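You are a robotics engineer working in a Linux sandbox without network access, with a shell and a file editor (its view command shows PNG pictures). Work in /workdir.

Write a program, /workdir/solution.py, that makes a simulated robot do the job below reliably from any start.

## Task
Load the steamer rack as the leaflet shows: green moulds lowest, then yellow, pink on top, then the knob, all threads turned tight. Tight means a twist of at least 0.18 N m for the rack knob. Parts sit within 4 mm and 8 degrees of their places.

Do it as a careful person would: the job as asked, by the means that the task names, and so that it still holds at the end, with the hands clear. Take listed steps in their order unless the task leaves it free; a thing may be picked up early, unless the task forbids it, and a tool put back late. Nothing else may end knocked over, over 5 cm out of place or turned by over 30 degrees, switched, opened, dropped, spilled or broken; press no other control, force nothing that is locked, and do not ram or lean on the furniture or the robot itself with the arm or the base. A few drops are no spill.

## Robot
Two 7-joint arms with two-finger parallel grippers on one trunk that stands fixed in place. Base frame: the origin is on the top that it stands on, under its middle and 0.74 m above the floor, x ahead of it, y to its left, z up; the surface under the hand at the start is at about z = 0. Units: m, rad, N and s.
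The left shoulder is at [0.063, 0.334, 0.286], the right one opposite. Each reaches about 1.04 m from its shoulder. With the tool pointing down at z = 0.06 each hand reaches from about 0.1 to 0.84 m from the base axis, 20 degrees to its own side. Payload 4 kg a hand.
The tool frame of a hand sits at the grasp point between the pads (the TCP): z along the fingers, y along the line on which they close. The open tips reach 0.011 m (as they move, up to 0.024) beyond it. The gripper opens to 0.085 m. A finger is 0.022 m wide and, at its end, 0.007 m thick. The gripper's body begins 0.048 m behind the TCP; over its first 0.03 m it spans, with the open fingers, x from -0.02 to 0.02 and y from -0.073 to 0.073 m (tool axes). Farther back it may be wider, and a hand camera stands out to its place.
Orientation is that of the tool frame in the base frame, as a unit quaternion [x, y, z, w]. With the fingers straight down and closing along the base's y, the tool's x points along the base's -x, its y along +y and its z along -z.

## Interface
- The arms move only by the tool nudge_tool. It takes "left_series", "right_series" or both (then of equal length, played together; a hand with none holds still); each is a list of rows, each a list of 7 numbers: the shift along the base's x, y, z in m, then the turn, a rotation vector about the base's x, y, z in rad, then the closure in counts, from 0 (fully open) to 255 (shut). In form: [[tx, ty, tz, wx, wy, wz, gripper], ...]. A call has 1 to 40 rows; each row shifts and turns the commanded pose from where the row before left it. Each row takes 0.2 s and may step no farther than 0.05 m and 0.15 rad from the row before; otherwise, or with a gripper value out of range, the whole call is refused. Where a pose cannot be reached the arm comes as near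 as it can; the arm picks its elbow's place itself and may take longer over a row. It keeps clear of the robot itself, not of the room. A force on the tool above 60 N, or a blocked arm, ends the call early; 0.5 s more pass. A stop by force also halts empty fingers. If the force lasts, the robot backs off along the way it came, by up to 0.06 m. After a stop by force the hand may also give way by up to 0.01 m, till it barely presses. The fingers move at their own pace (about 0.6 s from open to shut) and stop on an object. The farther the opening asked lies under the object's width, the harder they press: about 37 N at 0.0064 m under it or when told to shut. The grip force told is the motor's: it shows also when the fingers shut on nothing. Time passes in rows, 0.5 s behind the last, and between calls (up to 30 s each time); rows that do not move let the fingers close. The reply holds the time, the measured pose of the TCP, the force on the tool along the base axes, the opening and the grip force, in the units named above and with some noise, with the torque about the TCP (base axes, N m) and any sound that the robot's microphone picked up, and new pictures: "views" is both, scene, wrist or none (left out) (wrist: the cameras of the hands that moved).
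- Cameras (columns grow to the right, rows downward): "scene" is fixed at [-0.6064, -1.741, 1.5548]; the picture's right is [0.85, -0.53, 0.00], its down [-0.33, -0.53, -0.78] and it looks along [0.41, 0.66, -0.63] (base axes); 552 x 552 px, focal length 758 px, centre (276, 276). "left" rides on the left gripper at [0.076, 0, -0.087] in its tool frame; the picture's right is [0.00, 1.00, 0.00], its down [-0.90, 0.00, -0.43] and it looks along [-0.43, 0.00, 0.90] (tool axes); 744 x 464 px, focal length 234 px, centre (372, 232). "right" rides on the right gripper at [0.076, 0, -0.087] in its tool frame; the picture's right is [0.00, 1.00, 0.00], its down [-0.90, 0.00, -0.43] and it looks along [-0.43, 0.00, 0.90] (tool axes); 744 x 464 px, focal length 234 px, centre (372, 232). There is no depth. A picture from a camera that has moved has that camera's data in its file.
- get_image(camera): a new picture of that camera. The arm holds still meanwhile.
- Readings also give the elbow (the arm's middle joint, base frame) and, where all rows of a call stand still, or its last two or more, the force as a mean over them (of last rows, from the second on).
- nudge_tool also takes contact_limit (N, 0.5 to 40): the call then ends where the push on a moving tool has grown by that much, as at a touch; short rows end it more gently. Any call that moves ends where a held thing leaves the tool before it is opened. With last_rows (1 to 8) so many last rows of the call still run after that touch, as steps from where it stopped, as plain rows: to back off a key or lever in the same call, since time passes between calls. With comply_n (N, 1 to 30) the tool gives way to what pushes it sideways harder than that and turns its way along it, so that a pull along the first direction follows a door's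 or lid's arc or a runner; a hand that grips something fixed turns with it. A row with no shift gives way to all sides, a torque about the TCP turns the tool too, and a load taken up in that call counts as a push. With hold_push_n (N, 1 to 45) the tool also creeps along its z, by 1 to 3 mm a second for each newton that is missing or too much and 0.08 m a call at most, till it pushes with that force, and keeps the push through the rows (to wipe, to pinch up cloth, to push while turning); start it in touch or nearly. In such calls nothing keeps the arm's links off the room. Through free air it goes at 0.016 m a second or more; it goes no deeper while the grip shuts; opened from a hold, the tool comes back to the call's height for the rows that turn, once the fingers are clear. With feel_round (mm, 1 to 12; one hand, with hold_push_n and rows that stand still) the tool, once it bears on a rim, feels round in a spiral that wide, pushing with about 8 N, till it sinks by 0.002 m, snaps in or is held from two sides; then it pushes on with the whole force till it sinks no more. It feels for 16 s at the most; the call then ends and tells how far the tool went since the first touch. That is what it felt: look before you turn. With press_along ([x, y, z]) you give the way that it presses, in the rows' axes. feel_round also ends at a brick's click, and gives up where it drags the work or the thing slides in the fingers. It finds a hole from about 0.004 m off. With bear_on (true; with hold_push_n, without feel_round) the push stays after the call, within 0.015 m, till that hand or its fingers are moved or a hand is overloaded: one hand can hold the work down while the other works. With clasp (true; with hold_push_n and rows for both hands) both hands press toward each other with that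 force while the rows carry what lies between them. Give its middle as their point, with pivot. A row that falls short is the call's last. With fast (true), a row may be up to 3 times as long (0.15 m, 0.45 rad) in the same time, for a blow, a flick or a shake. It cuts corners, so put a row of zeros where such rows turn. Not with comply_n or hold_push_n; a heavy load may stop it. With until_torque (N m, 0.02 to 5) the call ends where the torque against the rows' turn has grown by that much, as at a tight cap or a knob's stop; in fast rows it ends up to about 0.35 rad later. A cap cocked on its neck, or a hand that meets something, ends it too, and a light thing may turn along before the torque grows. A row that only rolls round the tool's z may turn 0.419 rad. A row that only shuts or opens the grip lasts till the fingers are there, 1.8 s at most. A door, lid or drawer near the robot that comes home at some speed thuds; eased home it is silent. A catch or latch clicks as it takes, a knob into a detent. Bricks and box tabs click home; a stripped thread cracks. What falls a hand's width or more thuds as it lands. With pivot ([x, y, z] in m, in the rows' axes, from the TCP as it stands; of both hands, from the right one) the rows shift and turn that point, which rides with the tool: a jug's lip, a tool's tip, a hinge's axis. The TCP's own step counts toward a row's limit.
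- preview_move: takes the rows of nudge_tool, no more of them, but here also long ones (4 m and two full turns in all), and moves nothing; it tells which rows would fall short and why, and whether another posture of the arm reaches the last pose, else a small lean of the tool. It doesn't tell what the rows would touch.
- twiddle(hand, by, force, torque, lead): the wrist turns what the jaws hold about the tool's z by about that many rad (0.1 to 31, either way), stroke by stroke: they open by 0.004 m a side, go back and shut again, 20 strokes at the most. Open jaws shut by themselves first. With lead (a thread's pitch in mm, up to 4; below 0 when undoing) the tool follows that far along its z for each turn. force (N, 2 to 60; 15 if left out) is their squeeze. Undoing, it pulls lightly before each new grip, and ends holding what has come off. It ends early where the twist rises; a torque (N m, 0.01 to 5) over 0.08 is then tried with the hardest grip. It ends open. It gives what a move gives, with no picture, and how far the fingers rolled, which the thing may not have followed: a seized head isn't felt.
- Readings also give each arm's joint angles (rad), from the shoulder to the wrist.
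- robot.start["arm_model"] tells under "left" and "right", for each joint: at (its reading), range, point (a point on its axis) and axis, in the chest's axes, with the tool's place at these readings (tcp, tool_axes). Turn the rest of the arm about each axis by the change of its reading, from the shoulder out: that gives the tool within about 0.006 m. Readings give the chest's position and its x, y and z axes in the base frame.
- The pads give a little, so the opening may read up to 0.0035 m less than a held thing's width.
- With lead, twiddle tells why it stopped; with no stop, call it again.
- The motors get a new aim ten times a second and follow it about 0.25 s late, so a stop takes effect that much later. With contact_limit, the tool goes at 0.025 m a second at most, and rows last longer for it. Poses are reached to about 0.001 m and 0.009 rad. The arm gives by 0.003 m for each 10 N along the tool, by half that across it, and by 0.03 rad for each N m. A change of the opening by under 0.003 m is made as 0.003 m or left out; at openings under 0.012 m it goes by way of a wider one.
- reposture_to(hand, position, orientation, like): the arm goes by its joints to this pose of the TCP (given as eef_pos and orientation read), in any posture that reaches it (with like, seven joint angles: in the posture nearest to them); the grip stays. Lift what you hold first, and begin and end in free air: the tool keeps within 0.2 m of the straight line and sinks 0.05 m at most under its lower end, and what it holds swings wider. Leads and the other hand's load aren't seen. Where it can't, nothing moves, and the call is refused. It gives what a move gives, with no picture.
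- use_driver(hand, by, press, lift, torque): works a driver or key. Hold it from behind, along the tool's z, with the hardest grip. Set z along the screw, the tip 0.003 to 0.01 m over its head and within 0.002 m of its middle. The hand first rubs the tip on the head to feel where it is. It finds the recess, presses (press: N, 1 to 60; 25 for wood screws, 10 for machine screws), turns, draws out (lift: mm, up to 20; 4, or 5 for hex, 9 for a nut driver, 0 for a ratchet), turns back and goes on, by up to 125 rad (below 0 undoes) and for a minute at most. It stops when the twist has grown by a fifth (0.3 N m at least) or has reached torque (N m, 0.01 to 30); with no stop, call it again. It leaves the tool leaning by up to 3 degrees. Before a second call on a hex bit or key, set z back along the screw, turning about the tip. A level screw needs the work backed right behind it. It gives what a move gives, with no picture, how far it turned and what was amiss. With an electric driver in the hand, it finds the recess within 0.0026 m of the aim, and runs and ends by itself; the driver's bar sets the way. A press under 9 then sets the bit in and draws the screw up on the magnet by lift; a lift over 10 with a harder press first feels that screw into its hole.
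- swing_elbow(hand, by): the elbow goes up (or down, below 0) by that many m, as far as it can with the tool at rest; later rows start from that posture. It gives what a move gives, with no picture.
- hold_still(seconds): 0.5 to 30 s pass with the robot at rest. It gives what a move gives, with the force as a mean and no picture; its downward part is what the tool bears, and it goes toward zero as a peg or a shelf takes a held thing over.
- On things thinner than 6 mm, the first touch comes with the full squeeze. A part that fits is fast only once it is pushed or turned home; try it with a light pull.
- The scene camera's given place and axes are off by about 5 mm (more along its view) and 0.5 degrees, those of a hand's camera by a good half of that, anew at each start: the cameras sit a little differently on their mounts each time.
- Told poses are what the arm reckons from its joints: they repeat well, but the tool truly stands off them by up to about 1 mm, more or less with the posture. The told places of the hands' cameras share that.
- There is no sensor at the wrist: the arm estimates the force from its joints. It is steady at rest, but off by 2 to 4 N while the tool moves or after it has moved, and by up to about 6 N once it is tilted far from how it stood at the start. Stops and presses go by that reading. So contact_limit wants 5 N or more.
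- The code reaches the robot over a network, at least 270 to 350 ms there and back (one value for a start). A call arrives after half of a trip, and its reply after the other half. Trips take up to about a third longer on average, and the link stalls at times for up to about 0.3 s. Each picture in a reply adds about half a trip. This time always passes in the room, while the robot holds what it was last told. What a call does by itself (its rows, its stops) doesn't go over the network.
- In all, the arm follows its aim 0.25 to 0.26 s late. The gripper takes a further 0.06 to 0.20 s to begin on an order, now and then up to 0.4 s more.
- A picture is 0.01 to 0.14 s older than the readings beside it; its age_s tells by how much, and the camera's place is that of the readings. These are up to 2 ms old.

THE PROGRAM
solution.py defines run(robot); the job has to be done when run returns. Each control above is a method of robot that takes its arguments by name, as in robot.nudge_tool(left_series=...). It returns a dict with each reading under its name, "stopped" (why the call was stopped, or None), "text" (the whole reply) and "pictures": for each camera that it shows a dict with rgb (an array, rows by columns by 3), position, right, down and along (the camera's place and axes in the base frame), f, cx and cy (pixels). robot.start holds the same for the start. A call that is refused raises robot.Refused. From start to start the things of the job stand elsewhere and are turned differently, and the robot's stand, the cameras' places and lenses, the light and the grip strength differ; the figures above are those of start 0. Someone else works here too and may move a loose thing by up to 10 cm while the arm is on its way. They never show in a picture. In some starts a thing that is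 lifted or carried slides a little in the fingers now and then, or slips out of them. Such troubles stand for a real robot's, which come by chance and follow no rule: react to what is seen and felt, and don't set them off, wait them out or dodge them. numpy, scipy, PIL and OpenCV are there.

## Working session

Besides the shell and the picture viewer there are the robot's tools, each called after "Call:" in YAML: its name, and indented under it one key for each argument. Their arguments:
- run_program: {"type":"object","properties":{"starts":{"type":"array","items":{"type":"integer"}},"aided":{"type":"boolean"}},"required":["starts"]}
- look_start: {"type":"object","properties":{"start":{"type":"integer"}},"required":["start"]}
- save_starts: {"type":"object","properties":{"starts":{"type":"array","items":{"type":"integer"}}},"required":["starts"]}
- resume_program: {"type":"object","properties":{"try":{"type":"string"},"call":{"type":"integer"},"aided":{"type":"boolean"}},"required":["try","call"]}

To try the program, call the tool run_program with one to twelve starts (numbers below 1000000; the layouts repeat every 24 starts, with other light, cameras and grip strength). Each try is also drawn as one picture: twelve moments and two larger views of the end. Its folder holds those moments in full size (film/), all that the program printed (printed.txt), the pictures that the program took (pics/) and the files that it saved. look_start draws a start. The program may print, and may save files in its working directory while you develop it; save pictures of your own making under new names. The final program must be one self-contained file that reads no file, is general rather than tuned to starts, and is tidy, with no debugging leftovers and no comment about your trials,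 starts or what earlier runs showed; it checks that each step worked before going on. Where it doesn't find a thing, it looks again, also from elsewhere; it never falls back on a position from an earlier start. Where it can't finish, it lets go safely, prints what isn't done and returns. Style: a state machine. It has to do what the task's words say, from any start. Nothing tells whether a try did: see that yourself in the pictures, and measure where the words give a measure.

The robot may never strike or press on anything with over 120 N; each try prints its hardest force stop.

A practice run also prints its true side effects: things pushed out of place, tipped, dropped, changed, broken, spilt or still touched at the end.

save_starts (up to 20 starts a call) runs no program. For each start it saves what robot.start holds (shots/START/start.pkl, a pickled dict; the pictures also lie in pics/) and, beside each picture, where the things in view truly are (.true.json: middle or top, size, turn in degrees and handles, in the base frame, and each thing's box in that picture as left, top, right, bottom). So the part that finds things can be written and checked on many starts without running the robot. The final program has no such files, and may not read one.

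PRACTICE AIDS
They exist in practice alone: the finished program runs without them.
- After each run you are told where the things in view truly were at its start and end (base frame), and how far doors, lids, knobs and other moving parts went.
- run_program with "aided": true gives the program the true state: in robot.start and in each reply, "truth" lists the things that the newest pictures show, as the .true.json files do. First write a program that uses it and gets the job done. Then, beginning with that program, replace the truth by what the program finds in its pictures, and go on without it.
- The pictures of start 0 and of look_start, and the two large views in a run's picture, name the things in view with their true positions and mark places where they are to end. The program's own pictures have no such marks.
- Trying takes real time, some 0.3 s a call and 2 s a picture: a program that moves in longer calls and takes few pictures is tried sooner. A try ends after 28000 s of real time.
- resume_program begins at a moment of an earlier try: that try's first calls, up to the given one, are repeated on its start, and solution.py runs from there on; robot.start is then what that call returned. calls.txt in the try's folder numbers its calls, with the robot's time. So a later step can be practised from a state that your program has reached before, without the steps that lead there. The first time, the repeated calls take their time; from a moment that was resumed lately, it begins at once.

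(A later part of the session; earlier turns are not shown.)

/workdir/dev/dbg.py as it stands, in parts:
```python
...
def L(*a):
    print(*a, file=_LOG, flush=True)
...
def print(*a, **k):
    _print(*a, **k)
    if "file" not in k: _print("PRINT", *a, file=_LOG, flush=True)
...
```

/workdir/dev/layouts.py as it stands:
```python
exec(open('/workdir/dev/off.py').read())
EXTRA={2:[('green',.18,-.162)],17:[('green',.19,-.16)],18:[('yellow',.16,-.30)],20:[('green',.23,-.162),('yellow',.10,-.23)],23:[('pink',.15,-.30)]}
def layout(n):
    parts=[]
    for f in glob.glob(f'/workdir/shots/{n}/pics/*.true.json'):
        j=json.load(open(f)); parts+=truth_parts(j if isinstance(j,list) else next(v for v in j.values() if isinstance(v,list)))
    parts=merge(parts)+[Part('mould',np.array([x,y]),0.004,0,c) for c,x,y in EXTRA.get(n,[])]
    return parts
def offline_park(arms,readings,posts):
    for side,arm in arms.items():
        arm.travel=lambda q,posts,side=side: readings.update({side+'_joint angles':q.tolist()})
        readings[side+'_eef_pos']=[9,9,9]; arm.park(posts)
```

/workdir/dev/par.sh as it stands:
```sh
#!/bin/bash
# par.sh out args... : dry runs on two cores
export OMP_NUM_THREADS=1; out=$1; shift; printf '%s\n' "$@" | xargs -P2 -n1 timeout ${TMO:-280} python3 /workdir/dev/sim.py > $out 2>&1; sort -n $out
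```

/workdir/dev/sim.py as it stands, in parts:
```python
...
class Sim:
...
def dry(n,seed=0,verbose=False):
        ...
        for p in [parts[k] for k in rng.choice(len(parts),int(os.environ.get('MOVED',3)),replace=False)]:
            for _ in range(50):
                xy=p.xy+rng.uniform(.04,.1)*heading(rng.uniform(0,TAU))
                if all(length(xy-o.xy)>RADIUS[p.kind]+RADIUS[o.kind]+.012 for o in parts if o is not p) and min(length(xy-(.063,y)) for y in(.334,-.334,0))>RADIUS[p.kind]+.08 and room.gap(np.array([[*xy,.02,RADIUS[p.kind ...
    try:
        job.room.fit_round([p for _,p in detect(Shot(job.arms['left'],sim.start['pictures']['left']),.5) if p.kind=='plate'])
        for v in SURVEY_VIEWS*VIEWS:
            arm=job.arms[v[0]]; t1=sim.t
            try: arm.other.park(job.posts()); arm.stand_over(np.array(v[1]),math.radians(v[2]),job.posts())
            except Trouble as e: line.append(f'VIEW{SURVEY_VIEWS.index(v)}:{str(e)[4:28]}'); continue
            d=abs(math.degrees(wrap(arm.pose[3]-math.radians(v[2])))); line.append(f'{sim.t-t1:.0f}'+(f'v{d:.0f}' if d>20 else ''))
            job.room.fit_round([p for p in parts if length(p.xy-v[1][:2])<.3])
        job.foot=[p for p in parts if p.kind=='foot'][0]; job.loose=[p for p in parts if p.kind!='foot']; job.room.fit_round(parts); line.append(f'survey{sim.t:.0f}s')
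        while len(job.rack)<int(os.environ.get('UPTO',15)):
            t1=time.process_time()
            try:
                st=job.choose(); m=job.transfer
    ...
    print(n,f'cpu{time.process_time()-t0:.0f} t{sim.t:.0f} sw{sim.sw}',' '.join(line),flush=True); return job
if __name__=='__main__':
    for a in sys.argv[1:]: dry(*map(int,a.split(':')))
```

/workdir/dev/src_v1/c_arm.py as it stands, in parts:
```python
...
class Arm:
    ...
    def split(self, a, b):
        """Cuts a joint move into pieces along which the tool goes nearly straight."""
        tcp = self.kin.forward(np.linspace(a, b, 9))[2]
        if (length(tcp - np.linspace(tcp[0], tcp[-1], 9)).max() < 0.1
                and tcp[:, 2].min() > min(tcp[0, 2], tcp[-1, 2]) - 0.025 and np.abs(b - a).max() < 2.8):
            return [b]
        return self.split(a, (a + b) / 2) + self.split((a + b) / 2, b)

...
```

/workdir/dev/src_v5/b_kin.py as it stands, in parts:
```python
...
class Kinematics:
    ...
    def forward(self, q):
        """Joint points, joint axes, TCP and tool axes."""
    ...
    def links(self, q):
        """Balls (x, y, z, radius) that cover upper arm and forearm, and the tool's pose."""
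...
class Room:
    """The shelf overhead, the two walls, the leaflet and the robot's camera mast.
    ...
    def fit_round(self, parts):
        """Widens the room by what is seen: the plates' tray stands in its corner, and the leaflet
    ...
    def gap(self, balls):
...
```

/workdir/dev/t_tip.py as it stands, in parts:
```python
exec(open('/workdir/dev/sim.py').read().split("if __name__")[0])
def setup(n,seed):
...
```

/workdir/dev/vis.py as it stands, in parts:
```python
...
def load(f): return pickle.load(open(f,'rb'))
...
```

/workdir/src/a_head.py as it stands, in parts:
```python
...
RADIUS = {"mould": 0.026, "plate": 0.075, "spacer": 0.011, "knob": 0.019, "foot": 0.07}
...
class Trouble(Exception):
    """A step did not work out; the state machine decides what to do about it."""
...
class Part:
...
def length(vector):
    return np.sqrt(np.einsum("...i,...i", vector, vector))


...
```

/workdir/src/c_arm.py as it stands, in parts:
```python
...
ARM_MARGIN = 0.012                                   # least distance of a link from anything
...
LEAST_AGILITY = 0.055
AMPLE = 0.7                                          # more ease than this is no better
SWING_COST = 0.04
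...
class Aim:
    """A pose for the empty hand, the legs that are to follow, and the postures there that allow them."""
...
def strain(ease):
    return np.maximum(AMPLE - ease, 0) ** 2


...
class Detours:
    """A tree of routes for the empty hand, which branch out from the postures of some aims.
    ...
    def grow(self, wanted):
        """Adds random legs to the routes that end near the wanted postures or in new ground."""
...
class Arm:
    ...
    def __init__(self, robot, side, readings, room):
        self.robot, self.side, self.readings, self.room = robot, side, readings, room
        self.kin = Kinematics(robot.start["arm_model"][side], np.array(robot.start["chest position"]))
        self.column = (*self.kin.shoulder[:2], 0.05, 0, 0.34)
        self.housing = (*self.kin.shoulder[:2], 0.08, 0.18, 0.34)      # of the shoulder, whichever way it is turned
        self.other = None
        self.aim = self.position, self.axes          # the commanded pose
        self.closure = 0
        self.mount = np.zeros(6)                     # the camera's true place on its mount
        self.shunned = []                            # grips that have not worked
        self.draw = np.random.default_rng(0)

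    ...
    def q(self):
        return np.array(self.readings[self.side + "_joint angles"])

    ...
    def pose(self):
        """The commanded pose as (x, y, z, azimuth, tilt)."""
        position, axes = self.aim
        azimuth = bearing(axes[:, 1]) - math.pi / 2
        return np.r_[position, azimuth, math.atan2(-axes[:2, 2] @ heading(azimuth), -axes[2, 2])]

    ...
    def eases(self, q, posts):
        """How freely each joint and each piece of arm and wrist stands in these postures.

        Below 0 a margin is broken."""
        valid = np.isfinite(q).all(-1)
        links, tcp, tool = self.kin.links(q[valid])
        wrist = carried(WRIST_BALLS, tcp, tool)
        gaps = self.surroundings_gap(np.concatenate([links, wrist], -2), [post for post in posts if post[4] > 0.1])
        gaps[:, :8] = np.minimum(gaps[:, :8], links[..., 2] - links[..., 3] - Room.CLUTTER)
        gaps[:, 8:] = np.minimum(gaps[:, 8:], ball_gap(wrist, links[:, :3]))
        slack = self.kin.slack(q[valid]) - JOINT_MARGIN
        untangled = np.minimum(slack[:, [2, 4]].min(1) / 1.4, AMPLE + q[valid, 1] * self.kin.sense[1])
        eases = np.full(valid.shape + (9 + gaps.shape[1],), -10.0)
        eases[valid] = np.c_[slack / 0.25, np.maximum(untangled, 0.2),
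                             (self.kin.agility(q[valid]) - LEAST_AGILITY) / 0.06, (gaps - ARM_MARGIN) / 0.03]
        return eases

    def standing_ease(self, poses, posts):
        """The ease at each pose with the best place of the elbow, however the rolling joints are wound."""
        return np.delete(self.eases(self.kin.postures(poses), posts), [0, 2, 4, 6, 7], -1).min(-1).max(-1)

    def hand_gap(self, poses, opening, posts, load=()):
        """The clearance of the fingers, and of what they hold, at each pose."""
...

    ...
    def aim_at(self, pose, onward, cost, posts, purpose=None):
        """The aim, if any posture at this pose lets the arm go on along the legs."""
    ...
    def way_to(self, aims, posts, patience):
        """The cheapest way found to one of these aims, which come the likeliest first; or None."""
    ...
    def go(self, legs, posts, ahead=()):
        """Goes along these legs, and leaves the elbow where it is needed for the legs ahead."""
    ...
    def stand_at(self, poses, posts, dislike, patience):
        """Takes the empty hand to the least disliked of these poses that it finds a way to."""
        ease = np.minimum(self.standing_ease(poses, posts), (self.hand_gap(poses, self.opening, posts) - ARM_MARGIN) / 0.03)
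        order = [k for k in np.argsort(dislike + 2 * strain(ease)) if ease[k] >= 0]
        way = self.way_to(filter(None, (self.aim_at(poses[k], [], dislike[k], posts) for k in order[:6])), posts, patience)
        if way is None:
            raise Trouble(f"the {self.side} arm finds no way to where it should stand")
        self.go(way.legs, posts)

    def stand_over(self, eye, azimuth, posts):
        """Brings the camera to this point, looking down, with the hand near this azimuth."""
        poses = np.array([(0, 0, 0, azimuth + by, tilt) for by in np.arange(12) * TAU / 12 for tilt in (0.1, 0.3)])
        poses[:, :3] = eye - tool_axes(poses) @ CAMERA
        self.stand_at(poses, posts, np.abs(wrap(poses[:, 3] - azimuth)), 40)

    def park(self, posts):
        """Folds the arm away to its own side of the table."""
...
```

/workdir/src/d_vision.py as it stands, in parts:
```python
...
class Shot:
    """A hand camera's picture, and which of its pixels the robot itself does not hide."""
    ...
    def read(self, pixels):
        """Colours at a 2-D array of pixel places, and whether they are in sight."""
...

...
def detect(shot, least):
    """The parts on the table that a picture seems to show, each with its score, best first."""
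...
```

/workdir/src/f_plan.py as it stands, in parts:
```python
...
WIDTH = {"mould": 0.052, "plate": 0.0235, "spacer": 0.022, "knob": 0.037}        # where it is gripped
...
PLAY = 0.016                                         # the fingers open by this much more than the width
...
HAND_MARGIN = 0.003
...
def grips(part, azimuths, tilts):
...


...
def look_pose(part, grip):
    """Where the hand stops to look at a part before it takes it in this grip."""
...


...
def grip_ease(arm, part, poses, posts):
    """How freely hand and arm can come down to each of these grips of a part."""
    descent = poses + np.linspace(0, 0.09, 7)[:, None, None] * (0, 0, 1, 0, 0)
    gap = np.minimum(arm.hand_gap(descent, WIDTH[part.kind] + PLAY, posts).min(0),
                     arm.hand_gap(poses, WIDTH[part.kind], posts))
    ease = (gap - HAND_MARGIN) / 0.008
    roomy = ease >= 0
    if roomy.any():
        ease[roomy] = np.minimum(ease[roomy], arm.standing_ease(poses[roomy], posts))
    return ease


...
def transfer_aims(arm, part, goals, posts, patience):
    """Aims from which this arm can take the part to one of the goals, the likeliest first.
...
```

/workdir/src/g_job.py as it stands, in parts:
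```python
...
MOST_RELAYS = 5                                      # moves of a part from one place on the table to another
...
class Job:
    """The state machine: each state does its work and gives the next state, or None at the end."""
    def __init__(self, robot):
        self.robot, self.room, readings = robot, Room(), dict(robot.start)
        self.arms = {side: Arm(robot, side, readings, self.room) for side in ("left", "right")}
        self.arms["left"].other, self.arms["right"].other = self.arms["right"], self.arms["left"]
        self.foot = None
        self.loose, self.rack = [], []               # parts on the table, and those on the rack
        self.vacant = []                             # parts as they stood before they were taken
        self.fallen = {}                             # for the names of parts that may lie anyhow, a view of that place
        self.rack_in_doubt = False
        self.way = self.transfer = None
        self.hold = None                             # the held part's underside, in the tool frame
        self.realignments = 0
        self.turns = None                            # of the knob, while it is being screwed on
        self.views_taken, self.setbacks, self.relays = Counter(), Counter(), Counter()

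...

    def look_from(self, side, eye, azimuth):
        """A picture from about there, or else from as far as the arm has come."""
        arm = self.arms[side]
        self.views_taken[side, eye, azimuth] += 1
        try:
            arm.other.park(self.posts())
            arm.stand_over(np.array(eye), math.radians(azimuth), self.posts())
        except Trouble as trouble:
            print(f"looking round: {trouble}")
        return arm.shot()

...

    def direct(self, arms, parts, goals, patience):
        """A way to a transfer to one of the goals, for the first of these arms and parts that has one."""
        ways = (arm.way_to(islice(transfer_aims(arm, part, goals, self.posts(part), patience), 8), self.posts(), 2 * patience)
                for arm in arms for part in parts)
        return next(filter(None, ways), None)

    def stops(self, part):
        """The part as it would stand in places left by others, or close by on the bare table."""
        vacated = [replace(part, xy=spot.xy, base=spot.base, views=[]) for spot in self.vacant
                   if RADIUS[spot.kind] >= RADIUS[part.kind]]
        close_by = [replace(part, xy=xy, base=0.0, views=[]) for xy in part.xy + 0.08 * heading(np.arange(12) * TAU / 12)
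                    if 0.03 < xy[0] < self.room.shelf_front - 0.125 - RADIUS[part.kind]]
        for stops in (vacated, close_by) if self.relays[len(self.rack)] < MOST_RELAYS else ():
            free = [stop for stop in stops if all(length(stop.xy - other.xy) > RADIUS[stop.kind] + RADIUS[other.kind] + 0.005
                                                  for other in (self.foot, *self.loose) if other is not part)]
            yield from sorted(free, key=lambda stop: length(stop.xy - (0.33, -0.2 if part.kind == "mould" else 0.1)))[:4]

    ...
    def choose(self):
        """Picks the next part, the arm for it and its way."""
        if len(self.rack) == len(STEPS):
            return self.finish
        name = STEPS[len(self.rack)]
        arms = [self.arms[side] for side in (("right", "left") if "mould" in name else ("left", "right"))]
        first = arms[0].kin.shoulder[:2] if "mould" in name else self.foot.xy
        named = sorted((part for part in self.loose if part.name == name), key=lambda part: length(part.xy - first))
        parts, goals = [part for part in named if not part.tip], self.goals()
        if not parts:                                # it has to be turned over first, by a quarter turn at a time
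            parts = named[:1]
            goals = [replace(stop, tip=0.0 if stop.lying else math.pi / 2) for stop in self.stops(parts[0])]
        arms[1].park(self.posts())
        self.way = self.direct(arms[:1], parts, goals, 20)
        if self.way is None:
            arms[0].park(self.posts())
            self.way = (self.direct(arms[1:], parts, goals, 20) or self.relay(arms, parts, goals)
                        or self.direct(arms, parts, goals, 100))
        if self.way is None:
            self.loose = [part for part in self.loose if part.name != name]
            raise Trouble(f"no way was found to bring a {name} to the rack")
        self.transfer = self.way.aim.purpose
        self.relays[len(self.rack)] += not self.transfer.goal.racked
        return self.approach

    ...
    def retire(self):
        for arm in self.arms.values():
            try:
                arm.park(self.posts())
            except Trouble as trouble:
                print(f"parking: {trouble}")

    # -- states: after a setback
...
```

```bash
cd /workdir; export OMP_NUM_THREADS=1; cat > dev/t_state.py <<'EOF'
exec(open('/workdir/dev/sim.py').read().rsplit("if __name__",1)[0])
def state(d,n,tips):
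    k=int(d.split('start')[-1]); sim=Sim(k); job=Job(sim); v=pickle.load(open(f'/workdir/runs/{d}/s{n:03d}.pkl','rb'))
    r=job.arms['left'].readings; r.update(v['readings'])
    for s,a in job.arms.items():
        a.aim=a.position,a.axes; sim.q[s]=a.q; sim.aim[s]=a.aim
    job.loose=[Part(*a) for a in v['loose']]; job.rack=[Part(*a) for a in v['rack']]; job.foot=Part('foot',v['foot'])
    all_=layout(k%24); job.room.fit_round(all_)
    job.vacant=[p for p in all_ if p.kind!='foot' and not any(length(p.xy-q.xy)<.01 for q in job.loose) and p.name in [q.name for q in job.rack]]
    for p in job.loose:
        if p.kind!='plate' and p.yaw: p.tip=math.pi/2
    job.loose+=tips
    return job
def diagnose(job,t):
    posts=job.posts(t); goals=[replace(s,tip=0.0 if s.lying else math.pi/2) for s in job.stops(t)]
    for arm in job.arms.values():
        for az in (t.yaw+math.pi,t.yaw):
            picks=grips(t,[az],np.radians(np.arange(-30,51,10)))
            looks=np.array([look_pose(t,p) for p in picks])
            print('  ',arm.side,round(math.degrees(az)),'hand',(arm.hand_gap(picks,WIDTH[t.kind]+PLAY,posts)*1000).round(),'ease',grip_ease(arm,t,picks,posts).round(1),'look',arm.standing_ease(looks,posts).round(1),(arm.hand_gap(looks,WIDTH[t.kind]+PLAY,posts)*1000).round())
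        aims=list(islice(transfer_aims(arm,t,goals,posts,40),8)); print('  aims',len(aims),[round(math.degrees(a.pose[4])) for a in aims], 'way', bool(aims and arm.way_to(aims,job.posts(),100)))
if __name__=='__main__':
    t=Part('mould',np.array([.3066,-.2406]),.002,-math.pi/2,'green',math.pi/2); job=state('035_start20',29,[t]); diagnose(job,t)
    t=Part('mould',np.array([.1311,-.2534]),.002,-math.pi/4,'green',math.pi/2); job=state('035_start4',31,[t]); diagnose(job,t)
EOF
python3 dev/t_state.py
```

```text
   left 90 hand [-6. -6. -6. -6. -6. -6. -6. -6. -7.] ease [-1.2 -1.2 -1.2 -1.2 -1.2 -1.2 -1.2 -1.2 -1.2] look [-10.   -0.9   0.7   1.4   1.5   1.6   1.6   1.6   1.5] [45. 45. 45. 45. 45. 45. 45. 45. 45.]
   left -90 hand [-6. -6. -6. -6. -6. -6. -6. -6. -7.] ease [-1.2 -1.2 -1.2 -1.2 -1.2 -1.2 -1.2 -1.2 -1.3] look [  1.6   1.6   1.5   1.4   0.7  -0.8 -10.  -10.  -10. ] [45. 45. 45. 45. 45. 45. 45. 45. 45.]
  aims 0 [] way False
   right 90 hand [-6. -6. -6. -6. -6. -6. -6. -6. -7.] ease [-1.2 -1.2 -1.2 -1.2 -1.2 -1.2 -1.2 -1.2 -1.2] look [0.1 0.1 0.2 0.3 0.6 0.9 1.1 1.1 1.1] [45. 45. 45. 45. 45. 45. 45. 45. 45.]
   right -90 hand [-6. -6. -6. -6. -6. -6. -6. -6. -7.] ease [-1.2 -1.2 -1.2 -1.2 -1.2 -1.2 -1.2 -1.2 -1.3] look [1.1 0.9 0.6 0.3 0.2 0.1 0.1 0.1 0.3] [45. 45. 45. 45. 45. 45. 45. 45. 45.]
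  aims 0 [] way False
   left 135 hand [-15. -17. -17. -17. -17. -15. -12.  -8.  -4.] ease [-3.6 -4.1 -4.3 -4.2 -4.3 -4.1 -3.6 -2.7 -1.5] look [-0.7 -0.6 -1.  -1.1 -1.2 -1.2 -0.8 -0.2 -0.7] [-16. -24. -29. -30. -27. -20. -15.  -8.  -4.]
   left -45 hand [-12. -15. -17. -17. -17. -17. -15. -12.  -9.] ease [-3.6 -4.1 -4.3 -4.2 -4.3 -4.1 -3.6 -2.7 -1.5] look [ -0.1  -0.5  -0.9  -1.1  -1.1  -1.2  -0.9 -10.  -10. ] [-15. -20. -27. -30. -29. -24. -16. -12.  -9.]
  aims 0 [] way False
   right 135 hand [-15. -17. -17. -17. -17. -15. -12.  -8.  -4.] ease [-2.2 -2.5 -2.6 -2.6 -2.5 -2.2 -1.8 -1.4 -0.9] look [-0.7 -1.  -1.2 -1.3 -1.2 -1.  -0.7 -0.4 -0.7] [-15. -17. -17. -17. -17. -15. -12.  -8.  -4.]
   right -45 hand [-12. -15. -17. -17. -17. -17. -15. -12.  -9.] ease [-1.8 -2.2 -2.5 -2.6 -2.6 -2.5 -2.2 -1.9 -1.5] look [-0.7 -1.  -1.2 -1.3 -1.2 -1.  -0.7 -0.4 -0.1] [-12. -15. -17. -17. -17. -17. -15. -12.  -9.]
  aims 0 [] way False
```

```bash
cd /workdir; export OMP_NUM_THREADS=1; python3 - <<'EOF'
s=open('src/c_arm.py').read()
s=s.replace('''(gaps - ARM_MARGIN) / 0.03]
        return eases
''','''(gaps - ARM_MARGIN) / 0.03]
        return eases + self.boldness
''')
s=s.replace('''        self.shunned = []  ''','''        self.boldness = 0.0                          # by how much ease the margins are cut, where nothing else helps
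        self.shunned = []  ''')
open('src/c_arm.py','w').write(s)
EOF
grep -E "^PRINT" runs/024_start30/log.txt | head -20; python3 - <<'EOF'
exec(open('/workdir/dev/sim.py').read().rsplit("if __name__",1)[0])
for b in (0,.15,.3):
    sim=Sim(30); job=Job(sim); arm=job.arms['left']; arm.boldness=b
    job.room.fit_round([p for _,p in detect(Shot(job.arms['left'],sim.start['pictures']['left']),.5) if p.kind=='plate'])
    print(arm.q,arm.pose,arm.eases(arm.q[None],job.posts()).round(1), job.arms['right'].q, vars(job.room)); t0=time.process_time()
    try: arm.park(job.posts()); print(b,'ok',arm.q,sim.t,time.process_time()-t0)
    except Trouble as e: print(b,e,time.process_time()-t0)
EOF
```

```text
PRINT looking round: the left arm finds no way to where it should stand
PRINT looking round: the left arm finds no way to where it should stand
PRINT looking round: the left arm finds no way to where it should stand
PRINT looking round: the left arm finds no way to where it should stand
PRINT looking round: the left arm finds no way to where it should stand
PRINT looking round: the left arm finds no way to where it should stand
PRINT looking round: the left arm finds no way to where it should stand
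PRINT looking round: the left arm finds no way to where it should stand
PRINT looking round: the left arm finds no way to where it should stand
PRINT looking round: the left arm finds no way to where it should stand
PRINT looking round: the left arm finds no way to where it should stand
PRINT looking round: the left arm finds no way to where it should stand
PRINT looking round: the left arm finds no way to where it should stand
PRINT looking round: the left arm finds no way to where it should stand
PRINT looking round: the left arm finds no way to where it should stand
PRINT looking round: the left arm finds no way to where it should stand
PRINT looking round: the left arm finds no way to where it should stand
PRINT looking round: the left arm finds no way to where it should stand
PRINT looking round: the left arm finds no way to where it should stand
PRINT not found: green mould, yellow mould, pink mould
[ 2.766 -0.857  1.384  1.525  0.853  1.74   1.857] [0.44  0.137 0.315 0.002 0.   ] [[ 0.3  4.5  5.8  3.5  7.9  0.3  3.9  0.2  2.   1.1  1.6  0.9 -0.1  1.4  1.1  0.6 -0.1  1.6  1.6  1.6  1.6  1.6]] [-2.243 -0.815 -1.344  1.782 -0.789  1.587 -2.161] {'shelf_front': 0.255, 'back_wall': 0.64, 'side_wall': np.float64(0.5083415634344297), 'leaflet_front': 0.39, 'leaflet_side': -0.08}
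0 the left arm finds no way to where it should stand 30.333939546
[ 2.766 -0.857  1.384  1.525  0.853  1.74   1.857] [0.44  0.137 0.315 0.002 0.   ] [[0.4 4.6 6.  3.7 8.1 0.5 4.1 0.4 2.2 1.3 1.8 1.1 0.  1.6 1.2 0.8 0.  1.8 1.8 1.8 1.8 1.8]] [-2.243 -0.815 -1.344  1.782 -0.789  1.587 -2.161] {'shelf_front': 0.255, 'back_wall': 0.64, 'side_wall': np.float64(0.5083415634344297), 'leaflet_front': 0.39, 'leaflet_side': -0.08}
0.15 the left arm finds no way to where it should stand 32.188561398000004
[ 2.766 -0.857  1.384  1.525  0.853  1.74   1.857] [0.44  0.137 0.315 0.002 0.   ] [[0.6 4.8 6.1 3.8 8.2 0.6 4.2 0.5 2.3 1.4 1.9 1.2 0.2 1.7 1.4 0.9 0.2 1.9 1.9 1.9 1.9 1.9]] [-2.243 -0.815 -1.344  1.782 -0.789  1.587 -2.161] {'shelf_front': 0.255, 'back_wall': 0.64, 'side_wall': np.float64(0.5083415634344297), 'leaflet_front': 0.39, 'leaflet_side': -0.08}
0.3 the left arm finds no way to where it should stand 45.96825765
```

```bash
cd /workdir; export OMP_NUM_THREADS=1; cat > dev/t_30.py <<'EOF'
exec(open('/workdir/dev/sim.py').read().rsplit("if __name__",1)[0])
sim=Sim(30); job=Job(sim); L,R=job.arms['left'],job.arms['right']
job.room.fit_round([p for _,p in detect(Shot(L,sim.start['pictures']['left']),.5) if p.kind=='plate'])
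r=Room(); r.fit_round(layout(6)); print(vars(r))
el=lambda a:a.kin.forward(a.q)[0][3]
print('R',R.q,R.pose,el(R),'L',el(L))
R.park(job.posts()); print('R',R.q,R.pose,el(R))
def tryL(tag):
    t0=time.process_time(); q=dict(sim.q); aim=dict(sim.aim); rd=dict(L.readings); la=L.aim
    try: L.park(job.posts()); print(tag,'ok',L.q,el(L),time.process_time()-t0)
    except Trouble as e: print(tag,e,time.process_time()-t0)
    sim.q,sim.aim=q,aim; L.readings.update(rd); L.aim=la
tryL('parked')
R.readings['right_joint angles']=[-1.497, 0.094, -0.251, 1.677, 0.023, 1.374, -1.901]
tryL('R away')
L.boldness=.3; tryL('R away bold')
L.boldness=0; job.room.__dict__.update(vars(r)); tryL('R away true room')
EOF
python3 dev/t_30.py
```

```text
{'shelf_front': 0.255, 'back_wall': 0.64, 'side_wall': np.float64(0.594), 'leaflet_front': 0.39, 'leaflet_side': np.float64(-0.08399999999999996)}
R [-2.243 -0.815 -1.344  1.782 -0.789  1.587 -2.161] [ 0.424 -0.34   0.261  0.    -0.002] [ 0.245 -0.081  0.57 ] L [0.356 0.435 0.566]
R [-1.968  0.114 -0.693  2.088  0.089  0.967 -2.513] [ 0.13  -0.61   0.217 -0.6    0.   ] [ 0.037 -0.368  0.704]
parked the left arm finds no way to where it should stand 28.280873274
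R away the left arm finds no way to where it should stand 28.306966572999997
R away bold the left arm finds no way to where it should stand 34.662402176
R away true room the left arm finds no way to where it should stand 39.12853186699999
```

```bash
cd /workdir; export OMP_NUM_THREADS=1; cat > dev/t_30.py <<'EOF'
exec(open('/workdir/dev/sim.py').read().rsplit("if __name__",1)[0])
for d in sorted(glob.glob('/workdir/shots/*'),key=lambda d:int(d.split('/')[-1])):
    n=int(d.split('/')[-1]); sim=Sim(n); job=Job(sim); L=job.arms['left']; r=Room(); r.fit_round(layout(n%24))
    if L.q[1]*L.kin.sense[1]<0: print(n,L.q.round(2),L.kin.forward(L.q)[0][3],round(r.shelf_front,3),round(r.side_wall,3))
sim=Sim(30); job=Job(sim); L,R=job.arms['left'],job.arms['right']; job.room.fit_round(layout(6)); R.park(job.posts()); print(L.kin.low,L.kin.high)
for b in (0,.3,.6):
    L.boldness=b
    out=Detours(L,[Aim(L.pose,[],L.q[None],0.)],job.posts())
    for k in range(40): out.grow(np.array([[.7,.3,0,1.5,0,1.3,0]]))
    el=L.kin.forward(out.q)[0][:,3]; P=np.array([r[-1] for r in out.routes]); print(b,len(el),'elbow min x',el[el[:,0].argmin()],'hand max y',P[np.argsort(-P[:,1])[:4]].round(2).tolist())
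EOF
python3 dev/t_30.py
```

```text
6 [-1.9  -0.94 -1.34  1.53 -0.93  1.78 -2.71] [0.159 0.002 0.531] 0.255 0.594
30 [ 2.77 -0.86  1.38  1.52  0.85  1.74  1.86] [0.356 0.435 0.566] 0.255 0.594
[-3.054 -2.199 -3.054  0.035 -3.054 -2.042 -3.054] [3.054 2.199 3.054 2.531 3.054 2.042 3.054]
0 3200 elbow min x [0.258 0.515 0.608] hand max y [[0.49, 0.47, 0.26, 5.06, 0.63], [0.46, 0.46, 0.26, 4.79, 0.82], [0.52, 0.45, 0.26, 5.03, 0.53], [0.51, 0.45, 0.2, 4.3, 0.82]]
0.3 2482 elbow min x [-0.262  0.347  0.556] hand max y [[0.46, 0.45, 0.29, 1.7, 0.04], [0.47, 0.44, 0.21, 1.57, -0.02], [0.46, 0.43, 0.25, 3.02, 0.6], [0.38, 0.43, 0.22, 1.37, -0.12]]
0.6 2742 elbow min x [-0.312  0.364  0.48 ] hand max y [[0.07, 0.55, 0.2, 1.71, -0.3], [0.26, 0.55, 0.24, 1.39, -0.3], [0.52, 0.55, 0.24, 4.31, 1.0], [0.2, 0.55, 0.24, 1.62, -0.3]]
```

```bash
cd /workdir; export OMP_NUM_THREADS=1; cat > dev/t_30.py <<'EOF'
exec(open('/workdir/dev/sim.py').read().rsplit("if __name__",1)[0])
b=float(sys.argv[1])
for seed in range(4):
    sim=Sim(30); job=Job(sim); L,R=job.arms['left'],job.arms['right']
    job.room.fit_round([p for _,p in detect(Shot(L,sim.start['pictures']['left']),.5) if p.kind=='plate'])
    if len(sys.argv)>2: job.room.fit_round(layout(6)); R.park(job.posts())
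    L.boldness=b; L.draw=np.random.default_rng(seed); t0=time.process_time(); sim.trace=[]
    try:
        L.park(job.posts()); Q=np.array([q for k,q in sim.trace if k=='left']); links=L.kin.links(Q)[0]
        r=Room(); r.fit_round(layout(6))
        print(b,seed,'ok',L.q,round(sim.t),round(time.process_time()-t0),'least gap',r.gap(links).min().round(4),flush=True)
    except Trouble as e: print(b,seed,e,round(time.process_time()-t0),flush=True)
EOF
(python3 dev/t_30.py .3 true > /tmp/a.txt & python3 dev/t_30.py .5 true > /tmp/b.txt; wait); cat /tmp/a.txt /tmp/b.txt
```

```text
0.3 0 ok [ 1.411  0.546  1.824  2.149 -0.569  1.205 -2.094] 38 2 least gap 0.0038
0.3 1 ok [ 1.965 -0.402  1.51   2.148  0.462  1.068  2.114] 19 2 least gap 0.0081
0.3 2 ok [ 1.955 -0.361  1.539  2.148  0.42   1.046  2.172] 15 1 least gap 0.0077
0.3 3 ok [ 1.241  0.076  1.192  2.146 -0.086  0.969 -2.774] 24 1 least gap 0.0036
0.5 0 ok [ 1.133 -0.38   1.496  2.16   0.439  1.055  2.14 ] 21 0 least gap -0.0004
0.5 1 ok [ 1.133 -0.38   1.496  2.16   0.439  1.055  2.14 ] 21 0 least gap -0.0004
0.5 2 ok [ 1.133 -0.38   1.496  2.16   0.439  1.055  2.14 ] 21 0 least gap -0.0004
0.5 3 ok [ 1.133 -0.38   1.496  2.16   0.439  1.055  2.14 ] 21 0 least gap -0.0004
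```

```bash
cd /workdir; export OMP_NUM_THREADS=1; python3 - <<'EOF'
s=open('src/c_arm.py').read()
s=s.replace('''AMPLE = 0.7 ''','''BOLD = 0.3                                           # the ease by which margins are cut where there is no other way
AMPLE = 0.7 ''')
s=s.replace('''        self.boldness = 0.0                          # by how much ease the margins are cut, where nothing else helps
''','''        self.boldness = 0.0                          # of the way that it is on
''')
a=s.index('        ease = np.minimum(self.standing_ease(poses, posts), (self.hand_gap'); b=s.index('    def stand_over')
s=s[:a]+'''        for self.boldness in (0.0, BOLD):
            ease = np.minimum(self.standing_ease(poses, posts), (self.hand_gap(poses, self.opening, posts) - ARM_MARGIN) / 0.03)
            order = [k for k in np.argsort(dislike + 2 * strain(ease)) if ease[k] >= 0]
            way = self.way_to(filter(None, (self.aim_at(poses[k], [], dislike[k], posts) for k in order[:6])), posts, patience)
            if way:
                self.go(way.legs, posts)
                return
        raise Trouble(f"the {self.side} arm finds no way to where it should stand")

'''+s[b:]
open('src/c_arm.py','w').write(s)

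s=open('src/f_plan.py').read()
s=s.replace("    ease = (gap - HAND_MARGIN) / 0.008\n","    ease = (gap - HAND_MARGIN) / 0.008 + 2 * arm.boldness\n")
open('src/f_plan.py','w').write(s)

s=open('src/g_job.py').read()
a=s.index('    def direct(self'); b=s.index('    def stops(self')
s=s[:a]+'''    def direct(self, arms, parts, goals, patience, boldness=0.0):
        """A way to a transfer to one of the goals, for the first of these arms and parts that has one."""
        for arm, part in product(arms, parts):
            arm.boldness = boldness
            way = arm.way_to(islice(transfer_aims(arm, part, goals, self.posts(part), patience), 8), self.posts(), 2 * patience)
            if way:
                return way
        return None

'''+s[b:]
s=s.replace('''                        or self.direct(arms, parts, goals, 100))''','''                        or self.direct(arms, parts, goals, 100) or self.direct(arms, parts, goals, 50, BOLD))''')
s=s.replace('''        for stops in (vacated, close_by) if self.relays[len(self.rack)] < MOST_RELAYS else ():
            free = [stop for stop in stops if all(length(stop.xy - other.xy) > RADIUS[stop.kind] + RADIUS[other.kind] + 0.005
                                                  for other in (self.foot, *self.loose) if other is not part)]
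''','''        space = RADIUS[part.kind] + (0.03 if part.tip else 0.005)
        for stops in (vacated, close_by) if self.relays[len(self.rack)] < MOST_RELAYS else ():
            free = [stop for stop in stops if all(length(stop.xy - other.xy) > space + RADIUS[other.kind]
                                                  for other in (self.foot, *self.loose) if other is not part)]
''')
s=s.replace('''        try:
            arm.other.park(self.posts())
            arm.stand_over(np.array(eye), math.radians(azimuth), self.posts())
''','''        self.make_way(arm.other)
        try:
            arm.stand_over(np.array(eye), math.radians(azimuth), self.posts())
''')
s=s.replace('''    def look_from(self, side, eye, azimuth):''','''    def make_way(self, arm):
        """Parks an arm; if it cannot get there, the other has to work round it."""
        try:
            arm.park(self.posts())
        except Trouble as trouble:
            print(f"parking: {trouble}")

    def look_from(self, side, eye, azimuth):''')
s=s.replace("        arms[1].park(self.posts())\n","        self.make_way(arms[1])\n").replace("            arms[0].park(self.posts())\n","            self.make_way(arms[0])\n")
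s=s.replace('''        for arm in self.arms.values():
            try:
                arm.park(self.posts())
            except Trouble as trouble:
                print(f"parking: {trouble}")
''','''        for arm in self.arms.values():
            self.make_way(arm)
''')
open('src/g_job.py','w').write(s)
s=open('dev/sim.py').read()
s=s.replace("try: arm.other.park(job.posts()); arm.stand_over","try: job.make_way(arm.other); arm.stand_over")
open('dev/sim.py','w').write(s)
EOF
sed -n '/def retire/,/^$/p' src/g_job.py; (VIEWS=1 timeout 550 python3 dev/sim.py 30 > /tmp/a.txt 2>&1 & printf '%s\n' 0:2 2:1 3:1 8:1 9:2 14:2 15:1 16:2 20:1 23:1 1:2 4:2 | timeout 550 xargs -P1 -n12 python3 dev/t_tip.py > /tmp/b.txt 2>&1; wait); cat /tmp/a.txt; cut -c1-200 /tmp/b.txt
```

```text
    def retire(self):
        for arm in self.arms.values():
            self.make_way(arm)

parking: the left arm finds no way to where it should stand
parking: the left arm finds no way to where it should stand
parking: the left arm finds no way to where it should stand
30 cpu269 t272 sw17 14v60 2 5 11 30v30 4 survey66s pL1.5 mR0.4 mR0.8 mR0.8 sL0.7 pL0.5 mR0.5 mR0.3 FAIL yellow mould no way was found to bring a yellow mould to the rack l[ 0.5  0.8  2.   2.2 -0.7  1.4 -1.1] r[-2.3  1.1 -2.   2.1  0.9  1.7  1. ]
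0:2 knob [ 0.367 -0.14 ] tip 90 yaw -137 OK left tilt 40 40 to [0.399 0.135] tip 1.6 cpu 4
2:1 spacer [0.269 0.489] tip 90 yaw 81 OK left tilt 0 60 to [0.208 0.203] tip 0.0 cpu 9
3:1 knob [ 0.437 -0.166] tip 90 yaw -62 FAIL cpu 6 left hand [-15. -19. -24. -26. -25.] arm [-9.7 -0.2  0.5  0.6  0.9] places [12, 7, 8, 4] right hand [-15. -19. -24. -26. -25.] arm [0.2 0.7 0.5 0.6 0
8:1 pink mould [ 0.441 -0.126] tip 90 yaw -24 OK right tilt 10 10 to [ 0.358 -0.162] tip 1.6 cpu 1
9:2 green mould [ 0.372 -0.454] tip 90 yaw -63 FAIL cpu 1 left hand [-8. -8. -7. -6. -6.] arm [-9.7 -9.7 -9.7 -9.7 -9.7] places [10] right hand [-8. -8. -7. -6. -6.] arm [1.9 1.9 1.7 1.2 0.7] places [
14:2 yellow mould [ 0.417 -0.222] tip 90 yaw -39 FAIL cpu 6 left hand [-4. -4. -4. -4. -5.] arm [-9.7 -9.7  0.5  1.4  1.9] places [6, 13, 7] right hand [-4. -4. -4. -4. -5.] arm [-0.1  0.8  1.7  1.7  
15:1 pink mould [ 0.251 -0.387] tip 90 yaw 150 OK right tilt 20 20 to [ 0.4   -0.305] tip 1.6 cpu 2
16:2 green mould [ 0.467 -0.531] tip 90 yaw -0 OK right tilt 10 10 to [ 0.279 -0.003] tip 1.6 cpu 0
20:1 green mould [ 0.346 -0.243] tip 90 yaw 118 FAIL cpu 1 left hand [-4. -4. -4. -4. -5.] arm [1.9 1.9 1.9 1.6 0.8] places [11] right hand [-4. -4. -4. -4. -5.] arm [0.8 0.7 0.6 0.7 0.9] places [7]
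23:1 pink mould [ 0.202 -0.275] tip 90 yaw -102 OK left tilt 10 10 to [ 0.358 -0.162] tip 1.6 cpu 1
1:2 spacer [0.385 0.3  ] tip 90 yaw -147 OK left tilt 0 60 to [0.409 0.287] tip 0.0 cpu 1
4:2 spacer [0.428 0.322] tip 90 yaw -118 OK left tilt 0 60 to [0.346 0.354] tip 0.0 cpu 3
```

```bash
cd /workdir; export OMP_NUM_THREADS=1; cat dev/layouts.py; cat dev/fail.py; dev/par.sh /tmp/a.txt 6 30 102 126 150 54
```

```text
exec(open('/workdir/dev/off.py').read())
EXTRA={2:[('green',.18,-.162)],17:[('green',.19,-.16)],18:[('yellow',.16,-.30)],20:[('green',.23,-.162),('yellow',.10,-.23)],23:[('pink',.15,-.30)]}
def layout(n):
    parts=[]
    for f in glob.glob(f'/workdir/shots/{n}/pics/*.true.json'):
        j=json.load(open(f)); parts+=truth_parts(j if isinstance(j,list) else next(v for v in j.values() if isinstance(v,list)))
    parts=merge(parts)+[Part('mould',np.array([x,y]),0.004,0,c) for c,x,y in EXTRA.get(n,[])]
    return parts
def offline_park(arms,readings,posts):
    for side,arm in arms.items():
        arm.travel=lambda q,posts,side=side: readings.update({side+'_joint angles':q.tolist()})
        readings[side+'_eef_pos']=[9,9,9]; arm.park(posts)
"""dry run, then draw the table and the room of the failing part's grips"""
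import sys
args=sys.argv[1:]
exec(open('/workdir/dev/sim.py').read().replace("if __name__=='__main__':","if 0:"))
def draw(job,name):
    im=np.full((650,520,3),255,np.uint8); P=lambda xy:(int((xy[0]+.2)*600),int((.6-xy[1])*500))
    im=np.full((780,520,3),255,np.uint8); P=lambda xy:(int((xy[0]+.2)*600),int((.65-xy[1])*600))
    col={'green':(0,160,0),'yellow':(0,200,220),'pink':(180,100,255),'':(90,90,90)}
    for p in [job.foot]+job.loose+job.rack: cv2.circle(im,P(p.xy),int(RADIUS[p.kind]*600),col[p.colour],2 if p.name==name else 1)
    for y in(.334,-.334,0): cv2.circle(im,P((.063*(y!=0),y)),30,(0,0,0),2)
    r=job.room; cv2.line(im,P((r.shelf_front,-.65)),P((r.shelf_front,.65)),(255,0,0)); cv2.line(im,P((r.leaflet_front,-.65)),P((r.leaflet_front,r.leaflet_side)),(0,0,255)); cv2.line(im,P((-.2,r.side_wall)),P((.7,r.side_wall)),(0,0,0))
    return im
ims=[]
for a in args:
    job=dry(*map(int,a.split(':'))); name=STEPS[len(job.rack)%15]
    for p in job.loose:
        if p.name==name:
            for arm in job.arms.values():
                poses=grips(p,AZIMUTHS,ANY_TILT); posts=job.posts(p)
                descent = poses + np.linspace(0, 0.09, 7)[:, None, None] * (0, 0, 1, 0, 0)
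                g=arm.hand_gap(descent, WIDTH[p.kind] + PLAY, posts).min(0); e=arm.standing_ease(poses,posts)
                looks=np.array([look_pose(p,k) for k in poses]); le=arm.standing_ease(looks,posts); lg=arm.hand_gap(looks,WIDTH[p.kind]+PLAY,posts)
                print(' ',p.name,p.xy,arm.side,'hand',(g>HAND_MARGIN).sum(),'stand',(e>0).sum(),'both',((g>HAND_MARGIN)&(e>0)).sum(),'look',((g>HAND_MARGIN)&(e>0)&(le>0)&(lg>ARM_MARGIN)).sum(),'bestgap',g[e>0].max(initial=-1).round(4))
    ims.append(draw(job,name))
cv2.imwrite('/workdir/pics/z.png',np.hstack(ims))
6 cpu53 t482 sw26 survey0s pL2.3 mR0.4 mR0.8 mR0.9 sL2.6 pL2.5 mR0.5 mR0.3 mL~3.4(13s) mR0.3 sL3.0 pL1.6 mR0.5 mR0.4 mR0.3 kL0.4
30 cpu180 t247 sw12 survey0s pR1.7(87s) mR0.3 mL0.4 mR0.4 sL0.7 pL0.5 mR0.3 mR0.3 FAIL yellow mould no way was found to bring a yellow mould to the rack l[ 0.5  0.8  2.   2.2 -0.7  1.4 -1.1] r[-2.4  0.8 -1.8  2.1  0.8  1.4  1.3]
54 cpu57 t469 sw27 survey0s pL2.3 mR0.4 mR0.8 mR0.9 sL2.6 pL2.5 mR0.5 mR0.3 mL~3.5(14s) mR0.3 sL1.2 pL1.5 mR0.6 mR0.4 mR0.3 kL0.4
102 cpu63 t256 sw17 survey0s pL0.5 mR0.6 mR0.8 mR0.9 sL1.3 pL0.6 mR0.5 mR0.3 FAIL yellow mould no way was found to bring a yellow mould to the rack l[ 0.5  0.8  2.   2.2 -0.7  1.4 -1.1] r[-2.2  1.1 -2.   2.1  0.9  1.7  1. ]
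126 cpu57 t228 sw15 survey0s pL0.9 mR0.4 mR0.8 mR0.9 sL0.9 pL0.6 mR0.5 mR0.3 FAIL yellow mould no way was found to bring a yellow mould to the rack l[ 0.5  0.7  2.   2.2 -0.7  1.4 -1.1] r[-2.2  1.1 -2.   2.1  0.9  1.7  1. ]
150 cpu64 t234 sw17 survey0s pL0.5 mR0.4 mR0.8 mR0.9 sL1.1 pL0.6 mR0.5 mR0.3 FAIL yellow mould no way was found to bring a yellow mould to the rack l[ 0.7  0.1  0.6  2.1 -0.   1.  -2.1] r[-2.4  0.9 -1.9  2.1  0.8  1.4  1.2]
```

```bash
cd /workdir; export OMP_NUM_THREADS=1; rm -f pics/z.png; python3 dev/fail.py 102; grep -E "^PRINT|^!!|  plan " runs/029_start54/log.txt | cut -c1-220 | head -40
```

```text
102 cpu64 t256 sw17 survey0s pL0.5 mR0.6 mR0.8 mR0.9 sL1.3 pL0.6 mR0.5 mR0.3 FAIL yellow mould no way was found to bring a yellow mould to the rack l[ 0.5  0.8  2.   2.2 -0.7  1.4 -1.1] r[-2.2  1.1 -2.   2.1  0.9  1.7  1. ]
  plan left plate [0.2069 0.2032] -> [0.1887 0.0045] az -45->-125 tilt 38 cost 1.62 legs 4 cpu 1.7
  plan right green mould [ 0.1802 -0.1845] -> [0.2237 0.0355] az 15->30 tilt 30 cost 1.25 legs 13 cpu 9.5
  plan right green mould [ 0.2571 -0.2397] -> [ 0.1971 -0.0408] az -30->-45 tilt 30 cost 0.54 legs 3 cpu 0.7
  plan right green mould [ 0.3351 -0.3178] -> [0.1461 0.0227] az 45->120 tilt 10 cost 1.12 legs 3 cpu 1.0
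  plan left spacer [0.3516 0.4781] -> [0.1894 0.0056] az -30->-120 tilt 38 cost 0.65 legs 2 cpu 0.6
  plan left plate [0.3476 0.2851] -> [0.1892 0.0056] az -60->-142 tilt 38 cost 0.73 legs 3 cpu 0.3
  plan right yellow mould [ 0.2573 -0.1615] -> [ 0.1954 -0.0391] az 60->90 tilt 10 cost 0.28 legs 4 cpu 3.3
  plan right yellow mould [ 0.3351 -0.2397] -> [0.2262 0.0339] az 30->75 tilt 10 cost 0.23 legs 2 cpu 2.1
!!  grasp Trouble('the yellow mould is not in the fingers')
PRINT grasp: the yellow mould is not in the fingers
  plan right yellow mould [ 0.2445 -0.2152] -> [0.2262 0.0339] az 45->75 tilt 20 cost 0.33 legs 2 cpu 1.8
  plan left yellow mould [-0.0165 -0.249 ] -> [0.1471 0.0235] az 75->-30 tilt 20 cost 1.10 legs 5 cpu 2.9
!!  carry Trouble('the left hand did not arrive: stopped in row 3 (left hand): the held thing left the tool; the commanded pose is now the measured one')
PRINT carry: the left hand did not arrive: stopped in row 3 (left hand): the held thing left the tool; the commanded pose is now the measured one
!!  choose Trouble('the left hand did not arrive: it fell short')
PRINT choose: the left hand did not arrive: it fell short
  plan left yellow mould [-0.0268 -0.2469] -> [0.1471 0.0235] az 60->0 tilt 10 cost 1.20 legs 4 cpu 2.0
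!!  grasp Trouble('the left hand did not arrive: it fell short')
PRINT grasp: the left hand did not arrive: it fell short
!!  choose Trouble('the left hand did not arrive: it fell short')
PRINT choose: the left hand did not arrive: it fell short
!!  choose Trouble('the left hand did not arrive: it fell short')
PRINT choose: the left hand did not arrive: it fell short
!!  choose Trouble('the left hand did not arrive: it fell short')
PRINT choose: the left hand did not arrive: it fell short
!!  choose Trouble('the left hand did not arrive: it fell short')
PRINT choose: the left hand did not arrive: it fell short
!!  choose Trouble('the left hand did not arrive: it fell short')
PRINT choose: the left hand did not arrive: it fell short
!!  choose Trouble('the left hand did not arrive: it fell short')
PRINT choose: the left hand did not arrive: it fell short
PRINT Not done: yellow mould, spacer, plate, pink mould, pink mould, pink mould, knob
PRINT parking: the left hand did not arrive: it fell short
```

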